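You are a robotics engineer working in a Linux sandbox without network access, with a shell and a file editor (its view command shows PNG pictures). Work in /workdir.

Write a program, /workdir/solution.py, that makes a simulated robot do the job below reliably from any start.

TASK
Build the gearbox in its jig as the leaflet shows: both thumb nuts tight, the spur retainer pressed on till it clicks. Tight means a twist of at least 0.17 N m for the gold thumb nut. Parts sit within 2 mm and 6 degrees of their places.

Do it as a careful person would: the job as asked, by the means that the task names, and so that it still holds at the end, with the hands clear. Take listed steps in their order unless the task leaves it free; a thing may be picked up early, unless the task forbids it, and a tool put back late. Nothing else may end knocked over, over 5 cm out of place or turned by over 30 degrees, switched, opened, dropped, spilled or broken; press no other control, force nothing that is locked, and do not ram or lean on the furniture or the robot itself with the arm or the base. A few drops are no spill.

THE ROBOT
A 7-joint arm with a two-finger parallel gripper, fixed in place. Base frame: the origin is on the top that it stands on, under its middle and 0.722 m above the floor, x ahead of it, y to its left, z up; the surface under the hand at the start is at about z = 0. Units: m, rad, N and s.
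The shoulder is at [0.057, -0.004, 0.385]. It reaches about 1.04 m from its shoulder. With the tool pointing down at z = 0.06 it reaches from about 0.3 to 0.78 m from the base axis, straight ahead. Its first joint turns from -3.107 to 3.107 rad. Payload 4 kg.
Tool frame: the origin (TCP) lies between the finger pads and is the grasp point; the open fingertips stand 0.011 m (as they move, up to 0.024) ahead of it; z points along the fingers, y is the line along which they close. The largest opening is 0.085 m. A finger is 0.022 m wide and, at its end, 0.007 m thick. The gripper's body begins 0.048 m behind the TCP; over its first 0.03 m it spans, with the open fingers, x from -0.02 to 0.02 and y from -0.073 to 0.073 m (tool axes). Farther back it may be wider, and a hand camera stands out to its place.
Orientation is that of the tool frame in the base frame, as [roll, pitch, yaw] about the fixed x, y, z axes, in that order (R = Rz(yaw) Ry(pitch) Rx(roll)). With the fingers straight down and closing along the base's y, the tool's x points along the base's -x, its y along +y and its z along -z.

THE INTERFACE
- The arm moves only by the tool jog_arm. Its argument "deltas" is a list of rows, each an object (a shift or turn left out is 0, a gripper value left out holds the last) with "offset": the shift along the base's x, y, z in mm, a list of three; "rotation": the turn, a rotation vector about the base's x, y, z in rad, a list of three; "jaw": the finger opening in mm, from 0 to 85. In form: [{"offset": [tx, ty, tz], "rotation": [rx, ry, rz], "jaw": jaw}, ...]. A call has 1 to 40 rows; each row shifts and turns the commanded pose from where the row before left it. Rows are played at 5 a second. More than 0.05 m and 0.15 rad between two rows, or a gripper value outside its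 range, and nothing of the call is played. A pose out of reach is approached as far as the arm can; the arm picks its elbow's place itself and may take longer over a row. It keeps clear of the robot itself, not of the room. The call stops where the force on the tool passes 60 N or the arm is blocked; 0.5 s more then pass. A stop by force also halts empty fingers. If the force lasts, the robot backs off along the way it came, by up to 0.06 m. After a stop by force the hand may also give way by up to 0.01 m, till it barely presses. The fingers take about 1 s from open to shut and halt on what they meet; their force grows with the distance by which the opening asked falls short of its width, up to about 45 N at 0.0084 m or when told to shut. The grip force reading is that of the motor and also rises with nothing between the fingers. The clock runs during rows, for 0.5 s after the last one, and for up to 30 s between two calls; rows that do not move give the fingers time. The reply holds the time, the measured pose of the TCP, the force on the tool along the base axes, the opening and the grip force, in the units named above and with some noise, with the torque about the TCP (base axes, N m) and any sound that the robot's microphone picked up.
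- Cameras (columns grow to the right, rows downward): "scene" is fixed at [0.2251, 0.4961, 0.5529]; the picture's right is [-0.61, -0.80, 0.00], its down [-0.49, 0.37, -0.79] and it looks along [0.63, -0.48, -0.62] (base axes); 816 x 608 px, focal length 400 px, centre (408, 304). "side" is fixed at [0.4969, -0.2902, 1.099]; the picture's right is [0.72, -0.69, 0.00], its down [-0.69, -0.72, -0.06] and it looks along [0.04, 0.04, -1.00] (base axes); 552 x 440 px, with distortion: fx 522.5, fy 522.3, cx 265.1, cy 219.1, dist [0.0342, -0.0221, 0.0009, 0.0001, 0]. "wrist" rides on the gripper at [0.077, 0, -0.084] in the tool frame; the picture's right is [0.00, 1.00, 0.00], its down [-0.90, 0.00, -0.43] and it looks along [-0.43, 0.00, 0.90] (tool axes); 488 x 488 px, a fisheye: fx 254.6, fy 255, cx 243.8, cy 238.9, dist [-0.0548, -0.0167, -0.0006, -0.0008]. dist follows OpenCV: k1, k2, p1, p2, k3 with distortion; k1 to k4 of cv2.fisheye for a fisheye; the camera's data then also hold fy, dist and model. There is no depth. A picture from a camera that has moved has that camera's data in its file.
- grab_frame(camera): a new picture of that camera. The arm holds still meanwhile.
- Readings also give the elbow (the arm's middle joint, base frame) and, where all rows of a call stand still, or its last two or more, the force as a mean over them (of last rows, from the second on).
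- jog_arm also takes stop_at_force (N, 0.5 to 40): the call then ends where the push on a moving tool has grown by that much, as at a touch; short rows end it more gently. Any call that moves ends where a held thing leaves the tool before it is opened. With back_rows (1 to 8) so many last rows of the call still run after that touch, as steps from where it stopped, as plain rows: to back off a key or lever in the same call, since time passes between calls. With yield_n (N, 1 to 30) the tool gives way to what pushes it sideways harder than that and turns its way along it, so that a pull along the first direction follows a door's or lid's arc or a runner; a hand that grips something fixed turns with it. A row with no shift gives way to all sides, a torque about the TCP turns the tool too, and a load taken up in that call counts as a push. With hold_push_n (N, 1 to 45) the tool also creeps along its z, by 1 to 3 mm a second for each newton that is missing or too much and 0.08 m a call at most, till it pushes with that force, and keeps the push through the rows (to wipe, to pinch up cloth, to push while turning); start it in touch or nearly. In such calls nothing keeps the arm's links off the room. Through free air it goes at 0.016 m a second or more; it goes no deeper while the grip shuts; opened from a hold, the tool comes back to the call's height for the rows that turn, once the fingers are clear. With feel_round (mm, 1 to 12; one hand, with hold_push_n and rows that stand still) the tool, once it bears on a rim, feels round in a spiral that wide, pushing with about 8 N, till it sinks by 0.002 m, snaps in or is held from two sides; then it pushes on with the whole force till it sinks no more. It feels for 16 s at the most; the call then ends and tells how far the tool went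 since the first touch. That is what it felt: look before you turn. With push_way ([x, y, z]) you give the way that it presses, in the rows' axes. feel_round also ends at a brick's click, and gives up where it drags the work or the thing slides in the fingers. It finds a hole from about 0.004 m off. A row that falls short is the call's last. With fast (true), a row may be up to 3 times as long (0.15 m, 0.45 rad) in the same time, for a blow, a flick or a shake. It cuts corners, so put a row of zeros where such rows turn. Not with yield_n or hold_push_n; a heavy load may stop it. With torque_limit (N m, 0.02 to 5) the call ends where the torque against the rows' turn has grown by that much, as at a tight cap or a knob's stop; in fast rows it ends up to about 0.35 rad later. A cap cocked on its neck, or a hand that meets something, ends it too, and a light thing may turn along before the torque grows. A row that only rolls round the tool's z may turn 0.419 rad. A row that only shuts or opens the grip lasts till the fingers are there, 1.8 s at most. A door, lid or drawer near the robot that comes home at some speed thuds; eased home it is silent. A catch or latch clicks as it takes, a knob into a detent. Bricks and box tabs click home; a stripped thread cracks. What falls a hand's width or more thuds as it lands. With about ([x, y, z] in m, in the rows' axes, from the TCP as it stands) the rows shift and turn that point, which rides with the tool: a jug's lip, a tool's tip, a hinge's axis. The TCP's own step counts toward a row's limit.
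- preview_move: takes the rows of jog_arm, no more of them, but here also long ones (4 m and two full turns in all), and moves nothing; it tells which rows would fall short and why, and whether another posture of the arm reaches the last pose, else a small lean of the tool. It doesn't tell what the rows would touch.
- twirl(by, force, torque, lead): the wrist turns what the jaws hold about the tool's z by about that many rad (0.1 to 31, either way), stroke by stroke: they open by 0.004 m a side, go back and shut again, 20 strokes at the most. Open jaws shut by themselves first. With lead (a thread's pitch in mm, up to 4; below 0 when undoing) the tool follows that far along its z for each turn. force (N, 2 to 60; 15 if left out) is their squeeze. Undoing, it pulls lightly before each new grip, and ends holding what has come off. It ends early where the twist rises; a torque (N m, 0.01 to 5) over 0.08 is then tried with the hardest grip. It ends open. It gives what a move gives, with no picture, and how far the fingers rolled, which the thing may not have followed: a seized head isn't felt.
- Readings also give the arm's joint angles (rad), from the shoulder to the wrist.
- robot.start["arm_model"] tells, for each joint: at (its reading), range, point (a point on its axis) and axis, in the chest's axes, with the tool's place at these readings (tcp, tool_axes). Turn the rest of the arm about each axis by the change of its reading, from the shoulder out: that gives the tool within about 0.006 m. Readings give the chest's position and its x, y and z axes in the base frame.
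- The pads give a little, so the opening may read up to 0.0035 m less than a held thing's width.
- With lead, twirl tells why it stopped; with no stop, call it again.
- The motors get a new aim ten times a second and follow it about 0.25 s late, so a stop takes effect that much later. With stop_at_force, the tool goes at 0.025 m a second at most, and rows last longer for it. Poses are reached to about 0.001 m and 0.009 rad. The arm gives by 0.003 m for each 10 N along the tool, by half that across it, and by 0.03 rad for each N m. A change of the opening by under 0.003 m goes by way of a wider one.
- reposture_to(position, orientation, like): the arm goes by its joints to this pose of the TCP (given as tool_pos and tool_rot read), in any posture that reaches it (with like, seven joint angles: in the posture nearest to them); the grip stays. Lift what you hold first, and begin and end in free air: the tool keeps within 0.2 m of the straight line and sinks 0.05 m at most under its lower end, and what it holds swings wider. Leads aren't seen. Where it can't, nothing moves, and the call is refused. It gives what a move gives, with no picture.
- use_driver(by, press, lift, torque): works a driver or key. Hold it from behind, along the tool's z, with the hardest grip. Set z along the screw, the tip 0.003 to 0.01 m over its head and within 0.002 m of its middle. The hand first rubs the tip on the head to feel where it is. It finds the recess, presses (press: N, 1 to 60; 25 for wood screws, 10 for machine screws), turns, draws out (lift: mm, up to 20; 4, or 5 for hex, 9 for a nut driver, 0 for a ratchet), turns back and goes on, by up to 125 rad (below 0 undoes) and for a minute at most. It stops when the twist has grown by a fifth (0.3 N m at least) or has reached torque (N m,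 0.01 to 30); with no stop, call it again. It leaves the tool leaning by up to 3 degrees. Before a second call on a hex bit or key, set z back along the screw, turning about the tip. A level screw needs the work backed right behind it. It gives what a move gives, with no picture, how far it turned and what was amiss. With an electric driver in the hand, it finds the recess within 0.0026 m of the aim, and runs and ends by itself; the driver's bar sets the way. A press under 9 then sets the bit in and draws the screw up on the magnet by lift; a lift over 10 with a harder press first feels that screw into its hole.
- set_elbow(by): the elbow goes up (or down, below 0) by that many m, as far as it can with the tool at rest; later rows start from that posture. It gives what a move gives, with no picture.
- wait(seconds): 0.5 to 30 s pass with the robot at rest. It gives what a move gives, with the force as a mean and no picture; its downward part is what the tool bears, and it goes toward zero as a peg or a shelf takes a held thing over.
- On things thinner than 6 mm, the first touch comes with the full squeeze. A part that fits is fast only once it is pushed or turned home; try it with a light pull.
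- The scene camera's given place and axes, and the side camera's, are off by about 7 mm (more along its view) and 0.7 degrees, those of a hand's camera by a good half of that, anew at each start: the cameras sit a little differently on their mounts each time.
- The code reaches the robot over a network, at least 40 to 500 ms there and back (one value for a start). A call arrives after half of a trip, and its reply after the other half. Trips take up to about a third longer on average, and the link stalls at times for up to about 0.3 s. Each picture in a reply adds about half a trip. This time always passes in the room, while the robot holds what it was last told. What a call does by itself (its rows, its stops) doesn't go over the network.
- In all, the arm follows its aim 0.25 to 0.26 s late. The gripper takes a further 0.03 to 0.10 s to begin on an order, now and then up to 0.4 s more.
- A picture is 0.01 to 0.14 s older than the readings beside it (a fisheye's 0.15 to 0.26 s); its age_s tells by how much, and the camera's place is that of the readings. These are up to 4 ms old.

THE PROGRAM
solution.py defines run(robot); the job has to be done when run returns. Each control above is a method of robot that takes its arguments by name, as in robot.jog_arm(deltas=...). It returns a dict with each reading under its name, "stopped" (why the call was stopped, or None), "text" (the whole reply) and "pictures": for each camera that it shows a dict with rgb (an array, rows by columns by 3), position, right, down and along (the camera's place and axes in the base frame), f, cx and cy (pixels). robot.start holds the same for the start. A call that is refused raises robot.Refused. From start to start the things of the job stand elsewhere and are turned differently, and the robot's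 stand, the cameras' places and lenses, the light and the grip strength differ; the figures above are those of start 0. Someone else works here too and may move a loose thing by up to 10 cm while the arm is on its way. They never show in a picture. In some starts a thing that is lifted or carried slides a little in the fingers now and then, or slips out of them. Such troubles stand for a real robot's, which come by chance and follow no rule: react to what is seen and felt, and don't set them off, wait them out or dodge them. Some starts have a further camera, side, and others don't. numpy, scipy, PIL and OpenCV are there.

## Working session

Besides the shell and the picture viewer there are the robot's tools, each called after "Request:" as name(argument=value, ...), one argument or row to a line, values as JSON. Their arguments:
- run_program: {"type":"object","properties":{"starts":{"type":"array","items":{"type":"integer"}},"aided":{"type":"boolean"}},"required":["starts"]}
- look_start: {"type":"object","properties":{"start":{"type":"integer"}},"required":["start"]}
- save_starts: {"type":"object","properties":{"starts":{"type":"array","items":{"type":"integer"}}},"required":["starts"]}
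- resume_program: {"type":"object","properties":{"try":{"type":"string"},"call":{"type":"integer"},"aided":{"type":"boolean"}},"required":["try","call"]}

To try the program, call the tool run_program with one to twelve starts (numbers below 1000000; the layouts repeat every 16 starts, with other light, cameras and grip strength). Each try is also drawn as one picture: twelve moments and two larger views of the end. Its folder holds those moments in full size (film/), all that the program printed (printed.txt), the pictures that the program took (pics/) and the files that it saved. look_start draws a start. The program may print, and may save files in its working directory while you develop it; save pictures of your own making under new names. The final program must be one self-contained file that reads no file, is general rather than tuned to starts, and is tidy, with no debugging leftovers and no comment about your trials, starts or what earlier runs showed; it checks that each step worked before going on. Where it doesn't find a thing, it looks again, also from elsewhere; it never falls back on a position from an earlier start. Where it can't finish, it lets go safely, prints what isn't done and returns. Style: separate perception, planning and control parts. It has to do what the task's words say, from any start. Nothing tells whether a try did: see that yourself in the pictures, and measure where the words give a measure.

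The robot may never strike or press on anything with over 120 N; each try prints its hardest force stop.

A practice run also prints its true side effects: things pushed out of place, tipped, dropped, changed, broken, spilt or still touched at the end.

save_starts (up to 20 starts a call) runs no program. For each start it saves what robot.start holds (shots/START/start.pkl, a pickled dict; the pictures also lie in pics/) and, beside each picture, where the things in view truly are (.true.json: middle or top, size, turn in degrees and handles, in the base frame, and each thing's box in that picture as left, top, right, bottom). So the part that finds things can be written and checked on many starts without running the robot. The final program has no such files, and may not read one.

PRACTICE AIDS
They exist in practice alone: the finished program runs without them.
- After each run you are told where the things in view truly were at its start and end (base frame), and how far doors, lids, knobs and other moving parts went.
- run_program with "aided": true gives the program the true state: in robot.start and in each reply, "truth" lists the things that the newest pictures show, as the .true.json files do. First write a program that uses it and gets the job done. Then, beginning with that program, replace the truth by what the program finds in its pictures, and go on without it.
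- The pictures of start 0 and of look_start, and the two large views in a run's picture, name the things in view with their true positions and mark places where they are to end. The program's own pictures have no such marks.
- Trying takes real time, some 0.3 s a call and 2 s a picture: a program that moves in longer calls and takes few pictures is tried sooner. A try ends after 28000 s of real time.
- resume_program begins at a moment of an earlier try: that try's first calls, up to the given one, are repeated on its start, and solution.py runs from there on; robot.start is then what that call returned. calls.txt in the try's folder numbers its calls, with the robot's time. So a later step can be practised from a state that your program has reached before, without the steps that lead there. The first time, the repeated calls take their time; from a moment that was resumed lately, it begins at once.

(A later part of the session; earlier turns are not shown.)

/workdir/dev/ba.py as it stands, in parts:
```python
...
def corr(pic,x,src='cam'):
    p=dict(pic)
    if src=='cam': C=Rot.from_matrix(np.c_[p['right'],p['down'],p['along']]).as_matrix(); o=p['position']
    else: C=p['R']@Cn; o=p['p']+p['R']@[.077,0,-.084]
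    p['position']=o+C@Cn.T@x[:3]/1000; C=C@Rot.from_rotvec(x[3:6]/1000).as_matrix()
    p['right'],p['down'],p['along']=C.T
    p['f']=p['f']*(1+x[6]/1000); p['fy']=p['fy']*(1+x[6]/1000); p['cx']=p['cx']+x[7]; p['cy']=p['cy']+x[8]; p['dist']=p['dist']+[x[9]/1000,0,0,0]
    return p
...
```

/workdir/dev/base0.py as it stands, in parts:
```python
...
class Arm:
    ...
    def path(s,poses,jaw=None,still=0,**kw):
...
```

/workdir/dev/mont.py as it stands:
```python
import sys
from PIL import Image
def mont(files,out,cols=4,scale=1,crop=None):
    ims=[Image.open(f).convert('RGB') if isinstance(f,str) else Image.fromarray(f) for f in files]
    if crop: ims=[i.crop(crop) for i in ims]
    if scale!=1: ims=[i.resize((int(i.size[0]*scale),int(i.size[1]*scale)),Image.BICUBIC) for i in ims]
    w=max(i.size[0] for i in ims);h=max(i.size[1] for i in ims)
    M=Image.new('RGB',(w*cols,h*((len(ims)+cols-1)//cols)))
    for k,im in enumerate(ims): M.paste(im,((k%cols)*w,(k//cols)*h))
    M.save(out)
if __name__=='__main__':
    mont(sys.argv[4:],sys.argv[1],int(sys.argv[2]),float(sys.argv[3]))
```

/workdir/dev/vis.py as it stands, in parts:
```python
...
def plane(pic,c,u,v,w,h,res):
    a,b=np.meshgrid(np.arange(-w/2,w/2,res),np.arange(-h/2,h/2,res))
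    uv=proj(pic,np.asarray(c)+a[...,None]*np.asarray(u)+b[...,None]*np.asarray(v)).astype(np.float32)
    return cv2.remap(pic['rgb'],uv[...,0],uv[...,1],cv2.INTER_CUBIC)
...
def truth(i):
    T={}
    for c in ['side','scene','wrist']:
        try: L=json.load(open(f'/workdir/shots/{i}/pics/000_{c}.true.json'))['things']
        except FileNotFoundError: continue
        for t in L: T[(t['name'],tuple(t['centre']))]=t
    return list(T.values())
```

View /workdir/tmp/m.png

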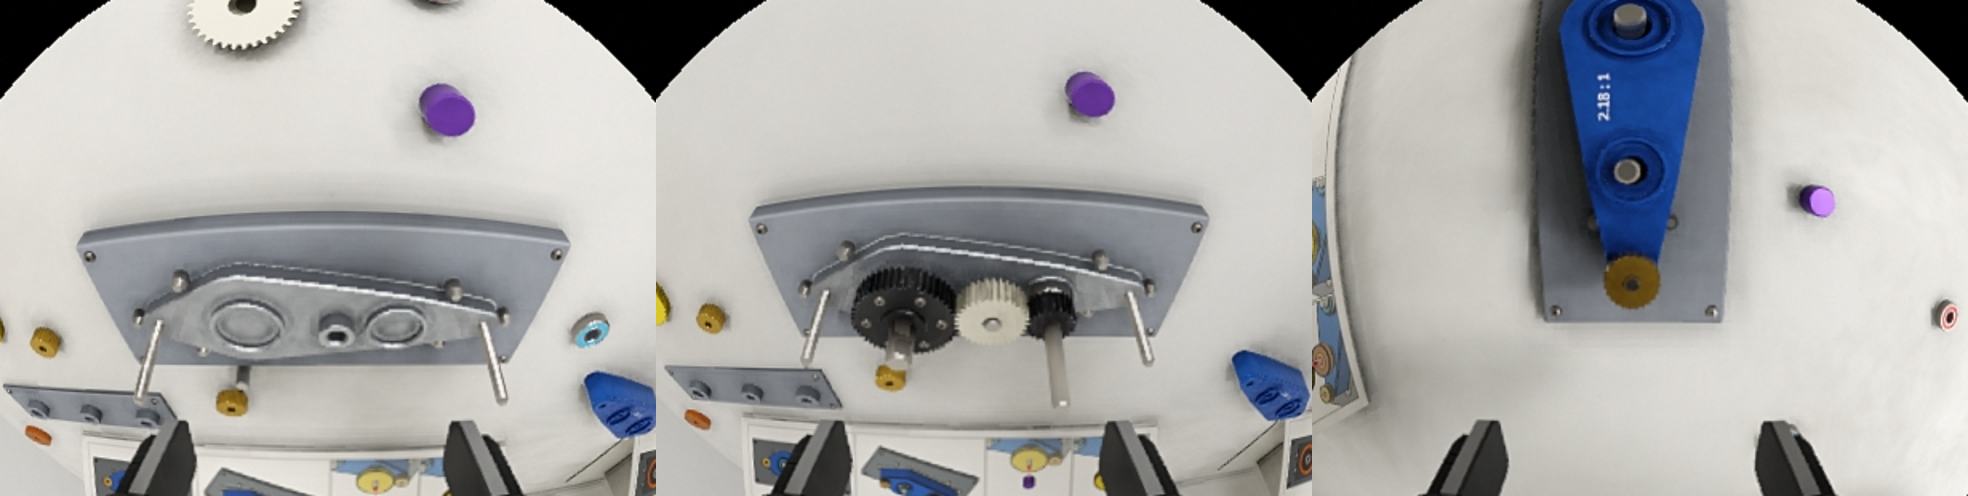

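```bash
cd /workdir
cp solution.py dev/exp_full.py
cat > src/a_head.py <<'E'
"""Builds the leaflet's gearbox in its jig, guided by the hand camera and by touch.

Lengths are in millimetres, angles in radians and forces in newtons.
The file runs from models over perception, planning and control to the job itself.
"""
import itertools
from dataclasses import dataclass
from functools import cached_property

import cv2
import numpy as np
from scipy import ndimage
from scipy.optimize import least_squares
from scipy.spatial import cKDTree
from scipy.spatial.transform import Rotation

# ======================================================================================
# Geometry
# ======================================================================================

X, Y, UP = np.eye(3)


def wrap(angle):
    return (angle + np.pi) % (2 * np.pi) - np.pi


def norm(v):
    return np.linalg.norm(v, axis=-1)


def unit(v):
    return v / (norm(v)[..., None] + 1e-12)


def rot(vector):
    return Rotation.from_rotvec(vector).as_matrix()


def rotvec(matrix):
    return Rotation.from_matrix(matrix).as_rotvec()


def bearing_of(v):
    return np.arctan2(v[1], v[0])


def spokes(count):
    """Evenly spread level unit vectors."""
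    angle = np.arange(count) * 2 * np.pi / count
    return np.c_[np.cos(angle), np.sin(angle), np.zeros(count)]


class Pose:
    """A rigid frame; `a @ b` chains frames and `a(points)` maps points out of it."""

    def __init__(self, p=(0, 0, 0), R=np.eye(3)):
        self.p, self.R = np.array(p, float), np.array(R, float)

    def __matmul__(self, other):
        return Pose(self(other.p), self.R @ other.R)

    def __call__(self, points):
        return np.asarray(points, float) @ self.R.T + self.p

    def local(self, points):
        return (np.asarray(points, float) - self.p) @ self.R

    def inverse(self):
        return Pose(-self.p @ self.R, self.R.T)

    def shifted(self, offset):
        return Pose(self.p + offset, self.R)

    @property
    def yaw(self):
        return bearing_of(self.R[:, 0])

    @property
    def axis(self):
        return self.R[:, 2]

    @property
    def tilt(self):
        return np.arccos(np.clip(self.R[2, 2], -1, 1))


def level_pose(x, y, z, yaw=0.0):
    return Pose((x, y, z), rot(yaw * UP))


def attitude(heading, lean=0.0):
    """Tool axes: camera side toward `heading`, fingers swung from the vertical toward it by `lean`."""
    return rot(heading * UP) @ np.diag([1.0, -1.0, -1.0]) @ rot(lean * Y)


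def along_polygon(corners, spacing):
    """Evenly spaced points of a counter-clockwise polygon, and its outward normals there."""
    sides = np.roll(corners, -1, 0) - corners
    starts = np.r_[0, np.cumsum(norm(sides))]
    at = np.arange(spacing / 2, starts[-1], spacing)
    side = np.searchsorted(starts, at) - 1
    way = unit(sides)[side]
    return corners[side] + way * (at - starts[side])[:, None], np.c_[way[:, 1], -way[:, 0]]


def polygon_distance(points, corners):
    """Signed distance of points from a convex counter-clockwise polygon."""
    way = unit(np.roll(corners, -1, 0) - corners)
    outward = np.c_[way[:, 1], -way[:, 0]]
    return (points[..., :2] @ outward.T - (corners * outward).sum(1)).max(-1)


def rectangle(length, width):
    return np.array([[1, -1], [1, 1], [-1, 1], [-1, -1]]) * [length / 2, width / 2]


def at_height(points, z):
    return np.concatenate([points[..., :2], np.full(points.shape[:-1] + (1,), float(z))], -1)


def prism_points(corners, low, high, spacing):
    """Points on the top and the sides of an upright prism."""
    grid = np.stack(np.meshgrid(*map(np.arange, corners.min(0), corners.max(0), (spacing, spacing))), -1)
    rim = np.r_[along_polygon(corners, spacing)[0], corners]
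    return np.concatenate([at_height(grid[polygon_distance(grid, corners) < 0], high)]
                          + [at_height(rim, z) for z in np.arange(high, low, -spacing)])


def cylinder_points(radius, low, high, spacing):
    """Points all over an upright cylinder."""
    def ring(r, z):
        return spokes(int(2 * np.pi * r / spacing) + 3) * r + z * UP
    levels = np.linspace(low, high, int((high - low) / spacing) + 2)
    return np.concatenate([ring(radius, z) for z in levels]
                          + [ring(r, z) for r in np.arange(radius - spacing, 0, -spacing) for z in (low, high)])


E
cat > dev/build.sh <<'E'
#!/bin/bash
# usage: build.sh [extra files appended]
cd /workdir; cat src/[a-y]_*.py > dev/sol.py; cat dev/sol.py "$@" > solution.py; python3 -c "import ast;ast.parse(open('solution.py').read())"
E
chmod +x dev/build.sh
cat > tmp/g2.py <<'E'
import sys; sys.path.insert(0,'dev'); sys.path.insert(0,'tmp')
from ba import *
x=np.load('tmp/cal8b_read_100.npy')
L=[corr(p,x,'read') for r in ('004','009') for p in pickle.load(open(f'runs/{r}_start8/shots.pkl','rb')) if p.get('model')=='fisheye']
def first(t): return [p for p in L if p['tag']==t][0]
def g(p,c,w=60,res=.15,u=[1,0,0],v=[0,-1,0],h=None):
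    h=h or w
    im=plane(p,np.array(c)/1000,u,v,w/1000,h/1000,res/1000).copy()
    for a in range(-int(w/2),int(w/2)+1,5 if w<100 else 10):
        for b in range(-int(h/2),int(h/2)+1,5 if w<100 else 10):
            cv2.circle(im,(int(round((a+w/2)/res)),int(round((b+h/2)/res))),1 if a or b else 3,(0,255,0),-1)
    return im
S=[p for p in L if p['tag']=='side']
ims=[g(first('pre blue'),[272,218,8],40,.1),g(first('pre red'),[406,45,8],40,.1),g(first('pre slipper'),[773,407,6],40,.1),g(first('pre diff'),[675,33,21]),
 g(S[2],[474,194,42],v=[0,0,-1]),g(S[2],[407,196,52],v=[0,0,-1]),g(first('pre nut'),[503,296,12],40,.1),g([p for p in L if p['tag']=='rack'][1],[610,330,5],200,.5)]
mont(ims,'tmp/m.png',4)
E
python3 tmp/g2.py
```

```text
(no output)
```

View /workdir/tmp/m.png

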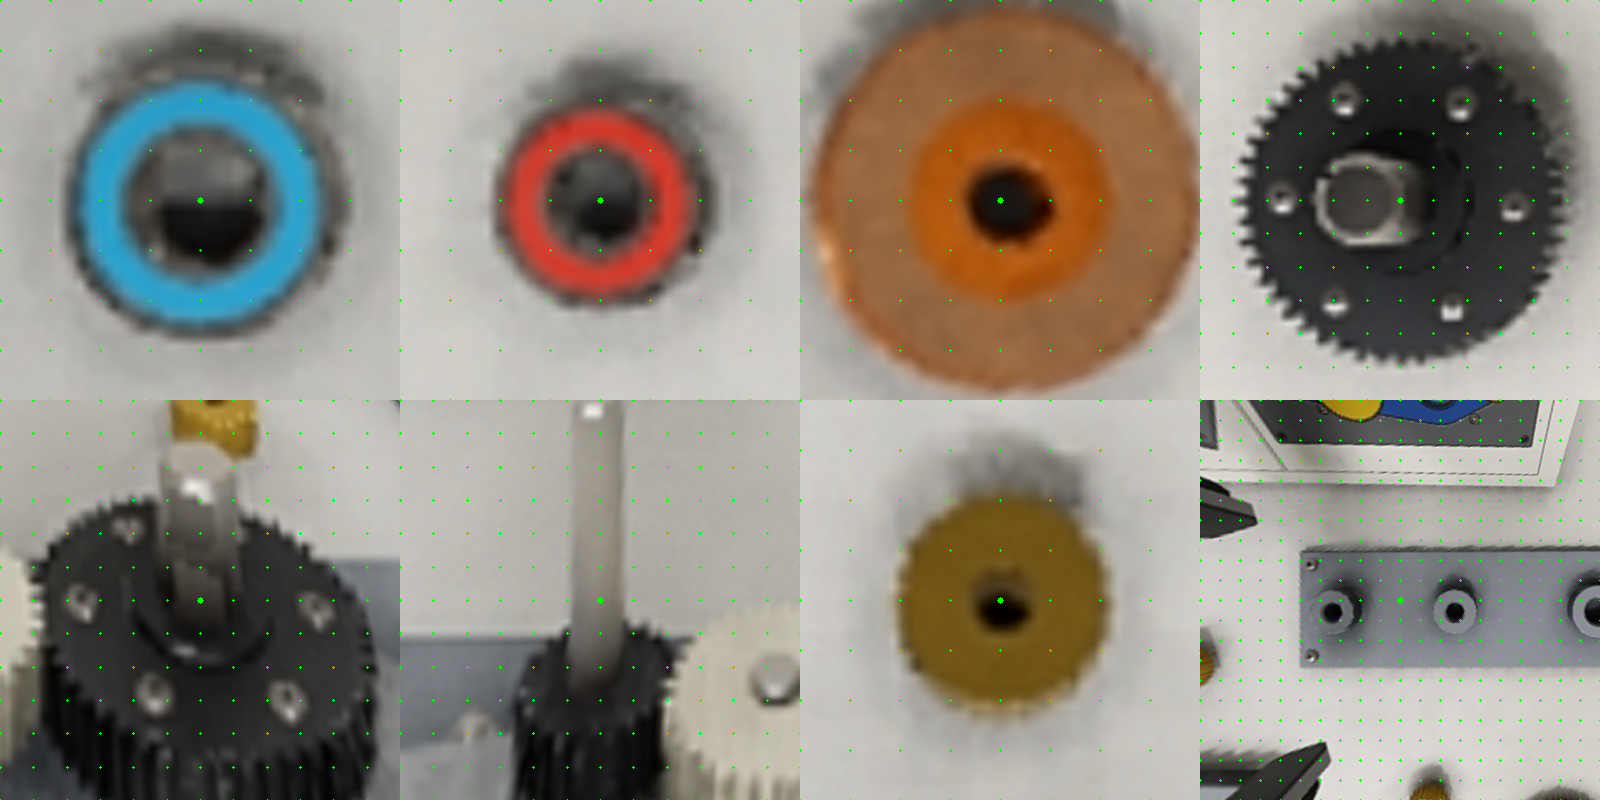

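```bash
cd /workdir; cat > src/b_models.py <<'E'
# ======================================================================================
# Models: the kit and the robot
# ======================================================================================

HALF_OUTLINE = np.array([[85.5, 1.9], [84.4, 5.2], [81.2, 7.9], [42.3, 28.0], [33.1, 29.5],
                         [-42.7, 17.0], [-78.1, 8.9], [-82.6, 7.2], [-85.4, 2.7]])
OUTLINE = np.r_[HALF_OUTLINE, HALF_OUTLINE[::-1] * [1, -1]]   # of case, cover and the line on the jig
JIG_PLATE, JIG_HEIGHT = rectangle(222, 94), 12.0
RACK_PLATE, RACK_HEIGHT = rectangle(175, 58), 5.0
SHAFT_X, IDLER_X, DIFF_X, STUD_X = -34.0, -7.0, 33.0, 77.0     # stations along the case
CASE_TOP, BOSS_TOP, STUD_TOP, COVER_HEIGHT = 9.0, 17.0, 51.0, 27.0


@dataclass(frozen=True)
class Drum:
    """An upright cylinder in a part's frame; `rings` are (radius, colour inside it) on its end faces."""
    radius: float
    low: float
    high: float
    colour: str
    rings: tuple = ()
    x: float = 0.0


@dataclass(frozen=True)
class Kind:
    """A kind of part. Its frame has the origin under its middle and z up, as it is built in."""
    name: str
    colour: str
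    drums: tuple
    grip_width: float
    grip_height: float          # of the fingertips over the part's foot
    slab: float = 0.0           # height of the OUTLINE prism, for the two halves of the housing
    reversible: bool = False    # the same either way up

    @cached_property
    def height(self):
        return max(drum.high for drum in self.drums)

    @cached_property
    def radius(self):
        return OUTLINE.max() if self.slab else max(drum.radius for drum in self.drums)

    @cached_property
    def cloud(self):
        parts = [cylinder_points(d.radius, d.low, d.high, 3.5) + d.x * X for d in self.drums]
        return np.concatenate(parts + ([prism_points(OUTLINE, -0.1, self.slab, 4.5)] if self.slab else []))


CASE = Kind("gearbox case", "grey", (
    Drum(14.5, 9, 12, "grey", ((12.0, "grey"),), SHAFT_X), Drum(17.5, 9, 12, "grey", ((15.0, "grey"),), DIFF_X),
    Drum(8, 9, BOSS_TOP, "grey", ((4.5, "hole"),), IDLER_X),
    Drum(3, 9, STUD_TOP, "steel", (), -STUD_X), Drum(3, 9, STUD_TOP, "steel", (), STUD_X)), 54.5, 1.2, CASE_TOP)
COVER = Kind("gearbox cover", "blue", (
    Drum(14.5, 27, 31, "blue", (), SHAFT_X), Drum(17.5, 27, 31, "blue", (), DIFF_X)), 54.5, 5.0, COVER_HEIGHT)
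BLUE_BEARING = Kind("large blue bearing", "cyan", (Drum(14, 0, 8, "steel", ((12.2, "cyan"), (7.8, "steel"))),),
                    28, 3.5, reversible=True)
RED_BEARING = Kind("small red bearing", "red", (Drum(11, 0, 8, "steel", ((9.2, "red"), (5.7, "steel"))),),
                   22, 3.5, reversible=True)
PIN = Kind("idler pin", "steel", (Drum(4, 0, 22, "steel"),), 8, 9.5, reversible=True)
IDLER = Kind("idler gear", "ivory", (Drum(16, 0, 12, "ivory", ((4.4, "hole"),)),), 31, 2.0, reversible=True)
DIFF = Kind("differential gear", "black", (
    Drum(6, 0, 8, "steel"), Drum(24, 8, 20, "black"), Drum(6, 20, 42, "steel")), 12, 27.0)
SHAFT = Kind("top shaft", "black", (
    Drum(4, 0, 8, "steel"), Drum(11, 8, 20, "black"), Drum(4, 20, 62, "steel")), 8, 35.0)
NUT = Kind("gold thumb nut", "gold", (Drum(10.8, 0, 12, "gold", ((3.0, "hole"),)),), 22, 2.5, reversible=True)
SLIPPER = Kind("slipper plate", "orange", (Drum(19, 0, 8, "orange", ((4.4, "hole"),)),), 38, 1.5)
SPUR = Kind("yellow spur gear", "yellow", (Drum(26.8, 0, 8, "yellow", ((4.4, "hole"),)),), 53, 1.5, reversible=True)
RETAINER = Kind("spur retainer", "purple", (Drum(8.3, 0, 14, "purple"),), 17, 2.0)

SHOULDER = np.array([60.0, 0.0, 385.0])
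UPPER_ARM, FOREARM, HAND = 421.0, 314.5, 310.0
OPEN, PAD_HALF_WIDTH = 85.0, 11.0
NOMINAL_MOUNT = Pose((77, 0, -84), rot(-0.445 * Y) @ rot(np.pi / 2 * UP))
ROBOT_STAND = np.concatenate([prism_points(rectangle(220, 345) + [17, 45], 65, 102, 12),
                              cylinder_points(108, 0, 65, 15),
                              cylinder_points(50, 100, 260, 15) + SHOULDER * [1, 1, 0]])


def tip_reach(opening):
    """How far the fingertips stand ahead of the TCP."""
    return np.interp(opening, [0, 10, 20, 30, 40, 50, 60, 70, 85],
                     [24.0, 24.4, 24.2, 23.5, 22.4, 20.8, 18.9, 16.2, 10.9])


def hand_boxes(opening, closing_to=None):
    """The hand as boxes (low corner, high corner) in the tool frame, with the room swept in closing."""
    inner = opening if closing_to is None else closing_to
    gap, half, tip = inner / 2, opening / 2, tip_reach(inner)
    finger = np.array([[[-11, gap, tip - 9], [11, half + 7.5, tip]],
                       [[-11, gap, tip - 42], [11, half + 14, tip - 7]],
                       [[-19, gap, -100], [19, min(half + 48, 76), tip - 38]]])
    body = [[[-20, -60, -100], [20, 60, -48]], [[-39, -39, -240], [39, 39, -95]],
            [[-57, -22, -132], [-35, 22, -81]], [[35, -17, -130], [108, 17, -78]],
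            [[35, -47, -177], [82, 47, -133]], [[-55, -55, -360], [55, 55, -240]]]
    return np.concatenate([finger, np.sort(finger * [1, -1, 1], axis=1), body])


E
cat > src/c_camera.py <<'E'
# ======================================================================================
# Perception: pictures and the camera's calibration
# ======================================================================================


def sample(image, pixels):
    """Bilinear look-up at pixel positions of any shape; zero outside the picture."""
    flat = pixels.reshape(-1, 2).astype(np.float32)
    grid = np.r_[flat, np.zeros((-len(flat) % 1024 or 1024, 2), np.float32)].reshape(-1, 1024, 2)
    values = cv2.remap(image, grid, None, cv2.INTER_LINEAR).reshape((-1,) + image.shape[2:])
    return values[:len(flat)].reshape(pixels.shape[:-1] + image.shape[2:])


def blur(image, sigma):
    return cv2.GaussianBlur(image, (0, 0), sigma)


def ramp(value, zero, one):
    return np.clip((value - zero) / (one - zero), 0, 1)


class Camera:
    """The hand's fisheye camera and its place on the tool."""

    def __init__(self, picture):
        self.focal = np.array([picture["f"], picture["fy"]])
        self.centre = np.array([picture["cx"], picture["cy"]])
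        self.poly = np.r_[np.asarray(picture["dist"])[::-1], 1.0]
        self.mount = NOMINAL_MOUNT
        rows, columns = picture["rgb"].shape[:2]
        self.pixel_rays = self.rays(np.stack(np.meshgrid(np.arange(columns), np.arange(rows)), -1))
        self.masks = {}

    def remount(self, mount):
        self.mount, self.masks = mount, {}

    def project(self, points):
        off_axis = np.hypot(points[..., 0], points[..., 1]) + 1e-9
        angle = np.minimum(np.arctan2(off_axis, points[..., 2]), 1.45)
        scale = angle * np.polyval(self.poly, angle * angle) / off_axis
        return self.centre + self.focal * points[..., :2] * scale[..., None]

    def rays(self, pixels):
        flat = (pixels - self.centre) / self.focal
        angle = bent = norm(flat) + 1e-9
        for _ in range(8):
            angle = np.minimum(bent / np.polyval(self.poly, angle * angle), 1.5)
        return np.concatenate([flat * (np.sin(angle) / bent)[..., None], np.cos(angle)[..., None]], -1)

    def behind_hand(self, points, opening, margin=0.0):
        """Which points (tool frame) the fingers or the palm hide."""
        eye = self.mount.p
        step = 1 / (points - eye + 1e-9)
        hidden = np.zeros(points.shape[:-1], bool)
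        for low, high in hand_boxes(opening)[:7]:
            a, b = (low - margin - eye) * step, (high + margin - eye) * step
            enter, leave = np.minimum(a, b).max(-1), np.maximum(a, b).min(-1)
            hidden |= (enter < leave) & (enter < 1) & (leave > 0)
        return hidden

    def clear_pixels(self, opening):
        """1 where a picture shows the room, 0 on the hand and outside the lens."""
        key = round(opening)
        if key not in self.masks:
            hand = self.behind_hand(self.mount(self.pixel_rays * 1000), opening, 2.0)
            self.masks[key] = ((self.pixel_rays[..., 2] > np.cos(1.08)) & ~hand).astype(np.float32)
        return self.masks[key]


class View:
    """One picture with the tool pose at which it was taken."""

    def __init__(self, camera, rgb, tool, opening):
        self.camera, self.rgb, self.tool, self.opening = camera, rgb, tool, opening
        self.layers = {}

    @property
    def pose(self):
        return self.tool @ self.camera.mount

    @property
    def clear(self):
        return self.camera.clear_pixels(self.opening)

    @cached_property
    def shade(self):
        """Logarithm of the brightness."""
        return np.log(self.rgb.mean(2, dtype=np.float32) + 20)

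    def project(self, points):
        return self.camera.project(self.pose.local(points))

    def sees(self, points):
        return sample(self.clear, self.project(points)) > 0.99

    def on_level(self, pixels, z):
        """Where the rays of these pixels meet the level z."""
        pose = self.pose
        rays = self.camera.rays(pixels) @ pose.R.T
        return pose.p + rays * ((z - pose.p[2]) / np.minimum(rays[..., 2], -1e-3))[..., None]


class Chart:
    """A square grid of cells over the table."""

    def __init__(self, centre, half, cell):
        self.cell = cell
        ticks = np.arange(-half, half + cell / 2, cell)
        self.xy = np.stack(np.meshgrid(ticks, ticks), -1) + centre[:2]

    def pixels(self, view, z):
        return view.project(at_height(self.xy, z))

    def slopes(self, view, z):
        """The view's edges on the level z, as vectors toward the light side with lengths up to 1."""
        pixels = self.pixels(view, z)
        shade = blur(sample(blur(view.shade, 0.7), pixels), 0.8)
        slope = np.stack(np.gradient(shade)[::-1], -1)
        clear = cv2.erode(sample(view.clear, pixels), np.ones((5, 5))) > 0.99
        return slope / (norm(slope)[..., None] + 0.04) * clear[..., None]


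def match_polygon(chart, slopes, corners, yaws):
    """The best (score, x, y, yaw) for a polygon that is darker than the table round it."""
    points, normals = along_polygon(corners, chart.cell)
    half = int(norm(points).max() / chart.cell) + 2
    slopes = blur(slopes.astype(np.float32), 1.0)
    found = []
    for yaw in yaws:
        turn = rot(yaw * UP)[:2, :2]
        column, row = (np.round(points @ turn.T / chart.cell).astype(int) + half).T
        kernel = np.zeros((2 * half + 1, 2 * half + 1, 2), np.float32)
        np.add.at(kernel, (row, column), normals @ turn.T / len(points))
        score = sum(cv2.filter2D(slopes[..., i], -1, kernel[..., i], borderType=cv2.BORDER_CONSTANT) for i in (0, 1))
        best = np.unravel_index(score.argmax(), score.shape)
        found.append((score[best], *chart.xy[best], yaw))
    return max(found)


def thin_light_lines(view):
    """Sub-pixel points on the middles of thin light lines."""
    gx, gy, xx, xy, yy = (ndimage.gaussian_filter(view.shade, 1.0, order=order, truncate=6)
                          for order in ((0, 1), (1, 0), (0, 2), (1, 1), (2, 0)))
    bend = (xx + yy) / 2 - np.hypot((xx - yy) / 2, xy)
    angle = 0.5 * np.arctan2(2 * xy, xx - yy) + np.pi / 2
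    across = np.stack([np.cos(angle), np.sin(angle)], -1)
    step = -across * ((gx * across[..., 0] + gy * across[..., 1]) / np.minimum(bend, -1e-9))[..., None]
    row, column = np.nonzero((bend < -0.02) & (abs(step).max(-1) <= 0.55) & (view.clear > 0))
    return np.c_[column, row] + step[row, column]


def trace_outline(view, jig):
    """Follows the white outline near a guess of the jig: the share of it seen, its pixels, a better guess."""
    pixels = thin_light_lines(view)
    points = jig.local(view.on_level(pixels, JIG_HEIGHT))
    near = abs(polygon_distance(points, OUTLINE)) < 14
    pixels, points = pixels[near], points[near]

    def moved(x, chosen):
        return level_pose(x[0], x[1], 0, x[2] / 80).local(chosen) * (1 + x[3] / 80)

    x = np.zeros(4)
    for gate in (9.0, 5.0, 2.5, 1.2):
        close = abs(polygon_distance(moved(x, points), OUTLINE)) < gate
        if close.sum() < 40:
            return 0.0, pixels[:0], jig
        x = least_squares(lambda x: polygon_distance(moved(x, points[close]), OUTLINE), x,
                          loss="cauchy", f_scale=gate / 3).x
    close = abs(polygon_distance(moved(x, points), OUTLINE)) < 0.7
    gaps = cKDTree(moved(x, points[close])[:, :2]).query(along_polygon(OUTLINE, 3.0)[0])[0]
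    return np.mean(gaps < 2.0), pixels[close], jig @ level_pose(x[0], x[1], 0, x[2] / 80)


def spot_jig(view, guess=None):
    """Looks for the jig's plate and then for the outline on it; gives what trace_outline gives."""
    if guess is None:
        chart, yaws = Chart(view.pose.p, 560, 3.0), np.radians(np.arange(0, 180, 3))
    else:
        chart, yaws = Chart(guess.p, 160, 2.5), guess.yaw + np.radians([-3, 0, 3])
    _, x, y, yaw = match_polygon(chart, chart.slopes(view, JIG_HEIGHT), JIG_PLATE, yaws)
    starts = [level_pose(x, y, JIG_HEIGHT, yaw), guess or level_pose(x, y, JIG_HEIGHT, yaw + np.pi)]
    return max((trace_outline(view, start) for start in starts), key=lambda trace: trace[0])


def calibrate(camera, traces, jig):
    """Fits the camera's mount and the jig's pose to outlines (view, pixels); also gives the misfit."""
    rays = [(view.tool, camera.rays(pixels[::2])) for view, pixels in traces]

    def unpack(x):
        return NOMINAL_MOUNT @ Pose(x[:3], rot(x[3:6] / 500)), jig @ level_pose(x[6], x[7], 0, x[8] / 100)

    def misfits(x):
        mount, plate = unpack(x)
        errors = []
        for tool, ray in rays:
            eye = plate.inverse() @ tool @ mount
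            way = ray @ eye.R.T
            errors.append(polygon_distance(eye.p - way * (eye.p[2] / way[:, 2:]), OUTLINE) * 150 / eye.p[2])
        return np.concatenate(errors + [0.15 * x[:6]])

    fit = least_squares(misfits, least_squares(misfits, np.zeros(9)).x, loss="soft_l1", f_scale=0.3, max_nfev=20)
    return (*unpack(fit.x), np.median(abs(fit.fun)))


E
cat > src/m_plan.py <<'E'
# ======================================================================================
# Planning: postures, clearances, routes and viewpoints
# ======================================================================================


def posture(tool):
    """Joint angles that reach a tool pose with the elbow straight up, or None."""
    wrist = tool.p - HAND * tool.axis - SHOULDER
    span = norm(wrist)
    bend = (span ** 2 - UPPER_ARM ** 2 - FOREARM ** 2) / (2 * UPPER_ARM * FOREARM)
    if not np.cos(2.49) < bend < np.cos(0.14):
        return None
    base, elbow = bearing_of(wrist), np.arccos(bend)
    shoulder = np.arccos(wrist[2] / span) - np.arctan2(FOREARM * np.sin(elbow), UPPER_ARM + FOREARM * bend)
    rest = rot(-(shoulder + elbow) * Y) @ rot(-base * UP) @ tool.R
    swing = np.arctan(rest[1, 2] / (rest[0, 2] + 1e-12)) if abs(rest[1, 2]) > 0.02 else 0.0
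    rest = rot(-swing * UP) @ rest
    pitch = np.arctan2(rest[0, 2], rest[2, 2])
    roll = wrap(np.pi - bearing_of((rot(-pitch * Y) @ rest)[:, 0]))
    joints = np.array([base, shoulder, 0, elbow, -swing, pitch, roll])
    return joints if abs(base) < 2.3 and abs(shoulder) < 2.1 and abs(pitch) < 1.9 and abs(roll) < 2.85 else None


def strain(joints):
    """How awkward a posture is: near a joint's end, stretched, or with the wrist's axes in line."""
    return (ramp(abs(joints[6]), 2.2, 2.85) + ramp(joints[3], 0.55, 0.1) + ramp(joints[3], 2.38, 2.5)
            + 2 * ramp(abs(joints[4]), 0.5, 1.3) * ramp(abs(joints[5]), 0.6, 0.2))


class Linkage:
    """Forward kinematics from the robot's own arm model."""

    def __init__(self, start):
        model, chest = start["arm_model"], np.array(start["chest position"])
        self.at, self.axes = np.array(model["at"]), np.array(model["axis"])
        self.points = (np.array(model["point"]) + chest) * 1000
        self.tool = Pose((np.array(model["tcp"]) + chest) * 1000, np.array(model["tool_axes"]).T)

    def place(self, joints):
        """The tool's pose and the elbow's position."""
        moved = Pose()
        for index, (turn, point) in enumerate(zip(rot(self.axes * (joints - self.at)[:, None]), self.points)):
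            moved = moved @ Pose(point - turn @ point, turn)
            if index == 3:
                elbow = moved(point)
        return moved @ self.tool, elbow


def box_gaps(points, boxes):
    """For each box, the distance to the nearest of the points."""
    if not len(points):
        return np.full(len(boxes), np.inf)
    outside = np.maximum(boxes[:, :1] - points, points - boxes[:, 1:])
    return np.sqrt((np.maximum(outside, 0) ** 2).sum(-1).min(1))


def lowest(tool, boxes):
    """For each box, the height of its lowest corner."""
    return tool.p[2] + (boxes * tool.R[2]).min(1).sum(1)


class Space:
    """What the hand must keep clear of: the table and a cloud of points on everything else."""

    def __init__(self, clouds=()):
        self.points = np.concatenate([ROBOT_STAND, *clouds]).astype(np.float32)
        self.tall = self.points[len(ROBOT_STAND):][self.points[len(ROBOT_STAND):, 2] > 80]

    def gaps(self, tool, boxes, within=30.0):
        """Each box's distance from the things, counted up to `within`."""
        points = tool.local(self.points)
        near = ((points > boxes.min((0, 1)) - within) & (points < boxes.max((0, 1)) + within)).all(1)
        return np.minimum(box_gaps(points[near].astype(np.float32), boxes.astype(np.float32)), within)

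    def room(self, tool, boxes):
        """The hand's distance from the things and the table."""
        return min(self.gaps(tool, boxes).min(), lowest(tool, boxes).min())

    def forearm_room(self, tool, elbow):
        wrist = tool.p - HAND * tool.axis
        way = unit(elbow - wrist)
        along = np.clip((self.tall - wrist) @ way, 0, FOREARM)
        return norm(self.tall - wrist - along[:, None] * way).min(initial=np.inf) - 55


def stopovers(tool):
    """Poses higher up or nearer the robot by way of which a pose may be left or reached."""
    out = at_height(tool.p - SHOULDER, 0)
    heading = bearing_of(np.cross(UP, tool.R[:, 1]))
    poses = [tool.shifted(rise * UP) for rise in (30, 70, 130, 220)]
    for reach, z in ((min(norm(out), 600), 170), (400, 330)):
        poses.append(Pose(at_height(SHOULDER + unit(out) * max(reach, 330), z), attitude(heading)))
    return [pose for pose in poses if posture(pose) is not None]


def plan_route(linkage, space, joints, start, goal, boxes, margin=14.0):
    """The shortest clear chain of joint moves to the goal, as poses, or None."""
    margins = [min(margin, space.room(end, boxes) - 3) for end in (start, goal)]
    poses = [start, goal] + stopovers(start) + stopovers(goal)
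    angles = [joints] + [posture(pose) for pose in poses[1:]]
    known = {}

    def is_clear(a, b):
        if (a, b) not in known:
            need = min([margins[end] for end in (a, b) if end < 2], default=margin)
            sweep = abs(angles[b] - angles[a]) @ [800, 600, 300, 500, 200, 300, 100]
            places = map(linkage.place, np.linspace(angles[a], angles[b], int(sweep / 30) + 3)[1:-1])
            known[a, b] = all(space.room(tool, boxes) >= max(need, 1.0) and space.forearm_room(tool, elbow) > 10
                              for tool, elbow in places)
        return known[a, b]

    def length(chain):
        return sum(norm(poses[a].p - poses[b].p) + 60 * abs(angles[a] - angles[b]).max() + 40
                   for a, b in zip(chain, chain[1:]))

    chains = [(0, *via, 1) for count in (0, 1, 2) for via in itertools.combinations(range(2, len(poses)), count)]
    for chain in sorted(chains, key=length):
        if all(is_clear(a, b) for a, b in zip(chain, chain[1:])):
            return [poses[index] for index in chain[1:]]
    return None


def plan_view(space, target, distance, joints, side=None, slant=0.0):
    """A clear tool pose whose camera sees the target from above, or slanting from the bearing `side`."""
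    wish = UP if side is None else np.cos(slant) * UP + np.sin(slant) * rot(side * UP) @ X
    outward = bearing_of(target - SHOULDER)
    options = []
    for turn, lean in itertools.product(np.radians(np.arange(-150, 151, 30)), np.radians(np.arange(-45, 76, 15))):
        axes = attitude(outward + turn, lean)
        for off, stretch in itertools.product(np.radians([-32, -20, -8, 4, 16]), (1.0, 1.25, 1.6)):
            ray = axes @ [np.sin(off), 0, np.cos(off)]
            cost = (4 * norm(ray + wish) + 0.7 * abs(lean) + abs(off + 0.25) + 3 * (stretch - 1)
                    + 0.25 * abs(turn - joints[6]))
            options.append((cost, Pose(target - ray * distance * stretch - axes @ NOMINAL_MOUNT.p, axes)))
    return cheapest(options, lambda tool: view_penalty(space, tool))


def view_penalty(space, tool):
    joints = posture(tool)
    if joints is None or space.room(tool, hand_boxes(OPEN)) < 15:
        return None
    return strain(joints)


def cheapest(options, penalty):
    """The best of (cost, option) once `penalty(option)` is added; None as a penalty rules an option out."""
    best, least = None, np.inf
    for cost, option in sorted(options, key=lambda entry: entry[0]):
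        if cost >= least:
            break
        extra = penalty(option)
        if extra is not None and cost + extra < least:
            best, least = option, cost + extra
    return best


E
cat > src/p_arm.py <<'E'
# ======================================================================================
# Control: the arm
# ======================================================================================


class Trouble(Exception):
    """A step did not work out."""


class Dropped(Trouble):
    """The part is no longer between the fingers."""


class Arm:
    """Moves the robot and keeps its latest readings."""

    def __init__(self, robot):
        self.robot = robot
        self.linkage = Linkage(robot.start)
        self.camera = Camera(robot.start["pictures"]["wrist"])
        self.read(robot.start)
        self.aim = self.tool

    def read(self, reply):
        self.reply = reply
        self.tool = Pose(np.array(reply["tool_pos"]) * 1000, Rotation.from_euler("xyz", reply["tool_rot"]).as_matrix())
        self.joints = np.array(reply["joint angles"])
        self.force = np.array(reply.get("mean force", reply["force"]))
        self.opening = reply["opening"] * 1000

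    def call(self, control, aim=None, **arguments):
        """Runs a control of the robot that is meant to leave the commanded pose at `aim`."""
        try:
            self.read(getattr(self.robot, control)(**arguments))
        except self.robot.Refused as refusal:
            raise Trouble(f"{control} was refused: {refusal}") from None
        cut_short = self.reply["stopped"] or "out of reach" in self.reply["text"]
        self.aim = self.tool if aim is None or cut_short else aim

    def line(self, goal, step=20.0, rest=0, **options):
        """A straight move in rows of `step`, with `rest` still rows at its end."""
        shift, turn = goal.p - self.aim.p, rotvec(goal.R @ self.aim.R.T)
        count = int(np.clip(np.ceil(max(norm(shift) / step, norm(turn) / 0.1)), 1, 40 - rest))
        rows = [{"offset": (shift / count).tolist(), "rotation": (turn / count).tolist()}] * count
        self.call("jog_arm", goal, deltas=rows + [{}] * rest, **options)

    def shift(self, offset, **options):
        self.line(self.aim.shifted(offset), **options)

    def jaw(self, opening):
        self.call("jog_arm", self.aim, deltas=[{"jaw": float(np.clip(opening, 0, OPEN))}, {}])

    def swing(self, goal):
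        """A move by the joints that ends with the elbow up."""
        self.call("reposture_to", goal, position=(goal.p / 1000).tolist(), like=posture(goal).tolist(),
                  orientation=Rotation.from_matrix(goal.R).as_euler("xyz").tolist())

    def travel(self, goal, space, load=()):
        boxes = np.array([*hand_boxes(self.opening), *load])
        route = plan_route(self.linkage, space, self.joints, self.tool, goal, boxes)
        if route is None:
            raise Trouble("no clear way for the arm")
        for pose in route:
            self.swing(pose)

    def look(self):
        rgb = self.robot.grab_frame(camera="wrist")["pictures"]["wrist"]["rgb"]
        return View(self.camera, np.ascontiguousarray(rgb), self.tool, self.opening)


E
dev/build.sh; cat > tmp/t1.py <<'E'
import sys,time; sys.path.insert(0,'dev')
from sol import *
import pickle
from vis import truth
np.set_printoptions(precision=2,suppress=True,linewidth=200)
s=pickle.load(open('shots/0/start.pkl','rb')); K=Linkage(s); rng=np.random.default_rng(0); e=[]
for _ in range(300):
    T=Pose([rng.uniform(200,800),rng.uniform(-400,400),rng.uniform(30,300)],attitude(rng.uniform(-3,3),rng.uniform(-1,1))); q=posture(T)
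    if q is not None: t,_=K.place(q); e.append((norm(t.p-T.p),norm(rotvec(t.R@T.R.T))))
print(np.max(e,0),len(e))
J={}
for i in range(32):
    s=pickle.load(open(f'shots/{i}/start.pkl','rb')); cam=Camera(s['pictures']['wrist'])
    v=View(cam,s['pictures']['wrist']['rgb'],Pose(np.array(s['tool_pos'])*1000,Rotation.from_euler('xyz',s['tool_rot']).as_matrix()),85)
    t=time.time(); sc,px,j=spot_jig(v); print(i,'%.2f'%sc,len(px),j.p.round(),round(np.degrees(j.yaw)),'%.1f'%(time.time()-t),end=' | ' if i%2==0 else '\n')
    if sc>.55: J[i%16]=j
A={}
for i,j in J.items():
    for t in truth(i)+truth(i+16): A.setdefault(t['name'],[]).append(np.r_[j.local(np.array(t['centre'])*1000)[:2],np.degrees(wrap(np.radians(t['yaw'])-j.yaw))])
for k,v in A.items(): print(k,np.min(v,0).round(),np.max(v,0).round())
E
python3 tmp/t1.py
```

```text
[6.92 0.02] 205
0 0.84 194 [ 589. -176.   12.] -45 1.0 | 1 0.79 123 [234. 513.  12.] 45 0.8
2 0.00 0 [500. -52.  12.] 156 0.8 | 3 0.00 0 [-193. -107.   12.] 93 0.8
4 0.67 102 [ 518. -101.   12.] -45 0.8 | 5 0.85 172 [ 624. -207.   12.] -45 0.8
6 0.87 189 [ 195. -496.   12.] -89 0.8 | 7 0.77 118 [443. 292.  12.] 0 0.8
8 0.00 0 [71. 59. 12.] 90 0.8 | 9 0.00 0 [ 505. -228.   12.] 90 0.8
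10 0.78 137 [390. -24.  12.] -135 0.8 | 11 0.20 31 [ 638. -236.   12.] 132 0.9
12 0.32 56 [ 208. -511.   12.] -96 0.8 | 13 0.17 42 [63. 96. 12.] -12 1.1
14 0.30 58 [ 577. -152.   12.] -51 1.0 | 15 0.00 0 [ 454. -901.   12.] 123 0.8
16 0.00 0 [ 842. -135.   12.] 45 0.8 | 17 0.93 234 [249. 521.  12.] 45 0.8
18 0.16 30 [427. 111.  12.] -114 1.1 | 19 0.00 0 [238.  88.  12.] 84 1.2
20 0.36 60 [511. -78.  12.] -52 1.2 | 21 0.32 50 [ 614. -185.   12.] -52 0.8
22 0.71 126 [ 196. -493.   12.] -90 0.8 | 23 0.74 157 [442. 292.  12.] 0 0.8
24 0.88 192 [442. 191.  12.] -1 0.8 | 25 0.94 221 [298. 258.  12.] -90 0.8
26 0.78 131 [390. -30.  12.] -135 0.9 | 27 0.00 0 [476. 354.  12.] 135 0.9
28 0.93 217 [ 195. -538.   12.] -90 0.9 | 29 0.90 206 [299. 256.  12.] -90 0.8
30 0.00 0 [541. 112.  12.] 24 0.9 | 31 0.93 239 [ 562. -136.   12.] -45 0.9
gearbox case [ -82.   87. -158.] [ 50. 142. 156.]
small red bearing [-317. -223. -169.] [ 83. 172. 155.]
large blue bearing [-330. -263. -165.] [ 61. 174. 174.]
idler pin [-148. -127. -137.] [350. 203. 167.]
top shaft [-189. -201. -177.] [329. 145. 168.]
differential gear [  64. -196. -160.] [271. 221. 152.]
idler gear [ -86. -197. -169.] [308.  60. 164.]
gearbox cover [-304. -252. -174.] [-129.  173.  178.]
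slipper plate [-170. -199.  -17.] [361. 220. 162.]
yellow spur gear [  14. -199. -100.] [341.  99. 153.]
gold thumb nut [ -76. -214. -170.] [331. 260. 174.]
spur retainer [-377. -252. -165.] [-43.  90. 180.]
gearbox leaflet [-47. 293.  -3.] [ 84. 320.   6.]
new rotor [-461.   66.   -0.] [-452.   73.    0.]
end bell [-596.  -15.    0.] [-596.  -15.    0.]
```

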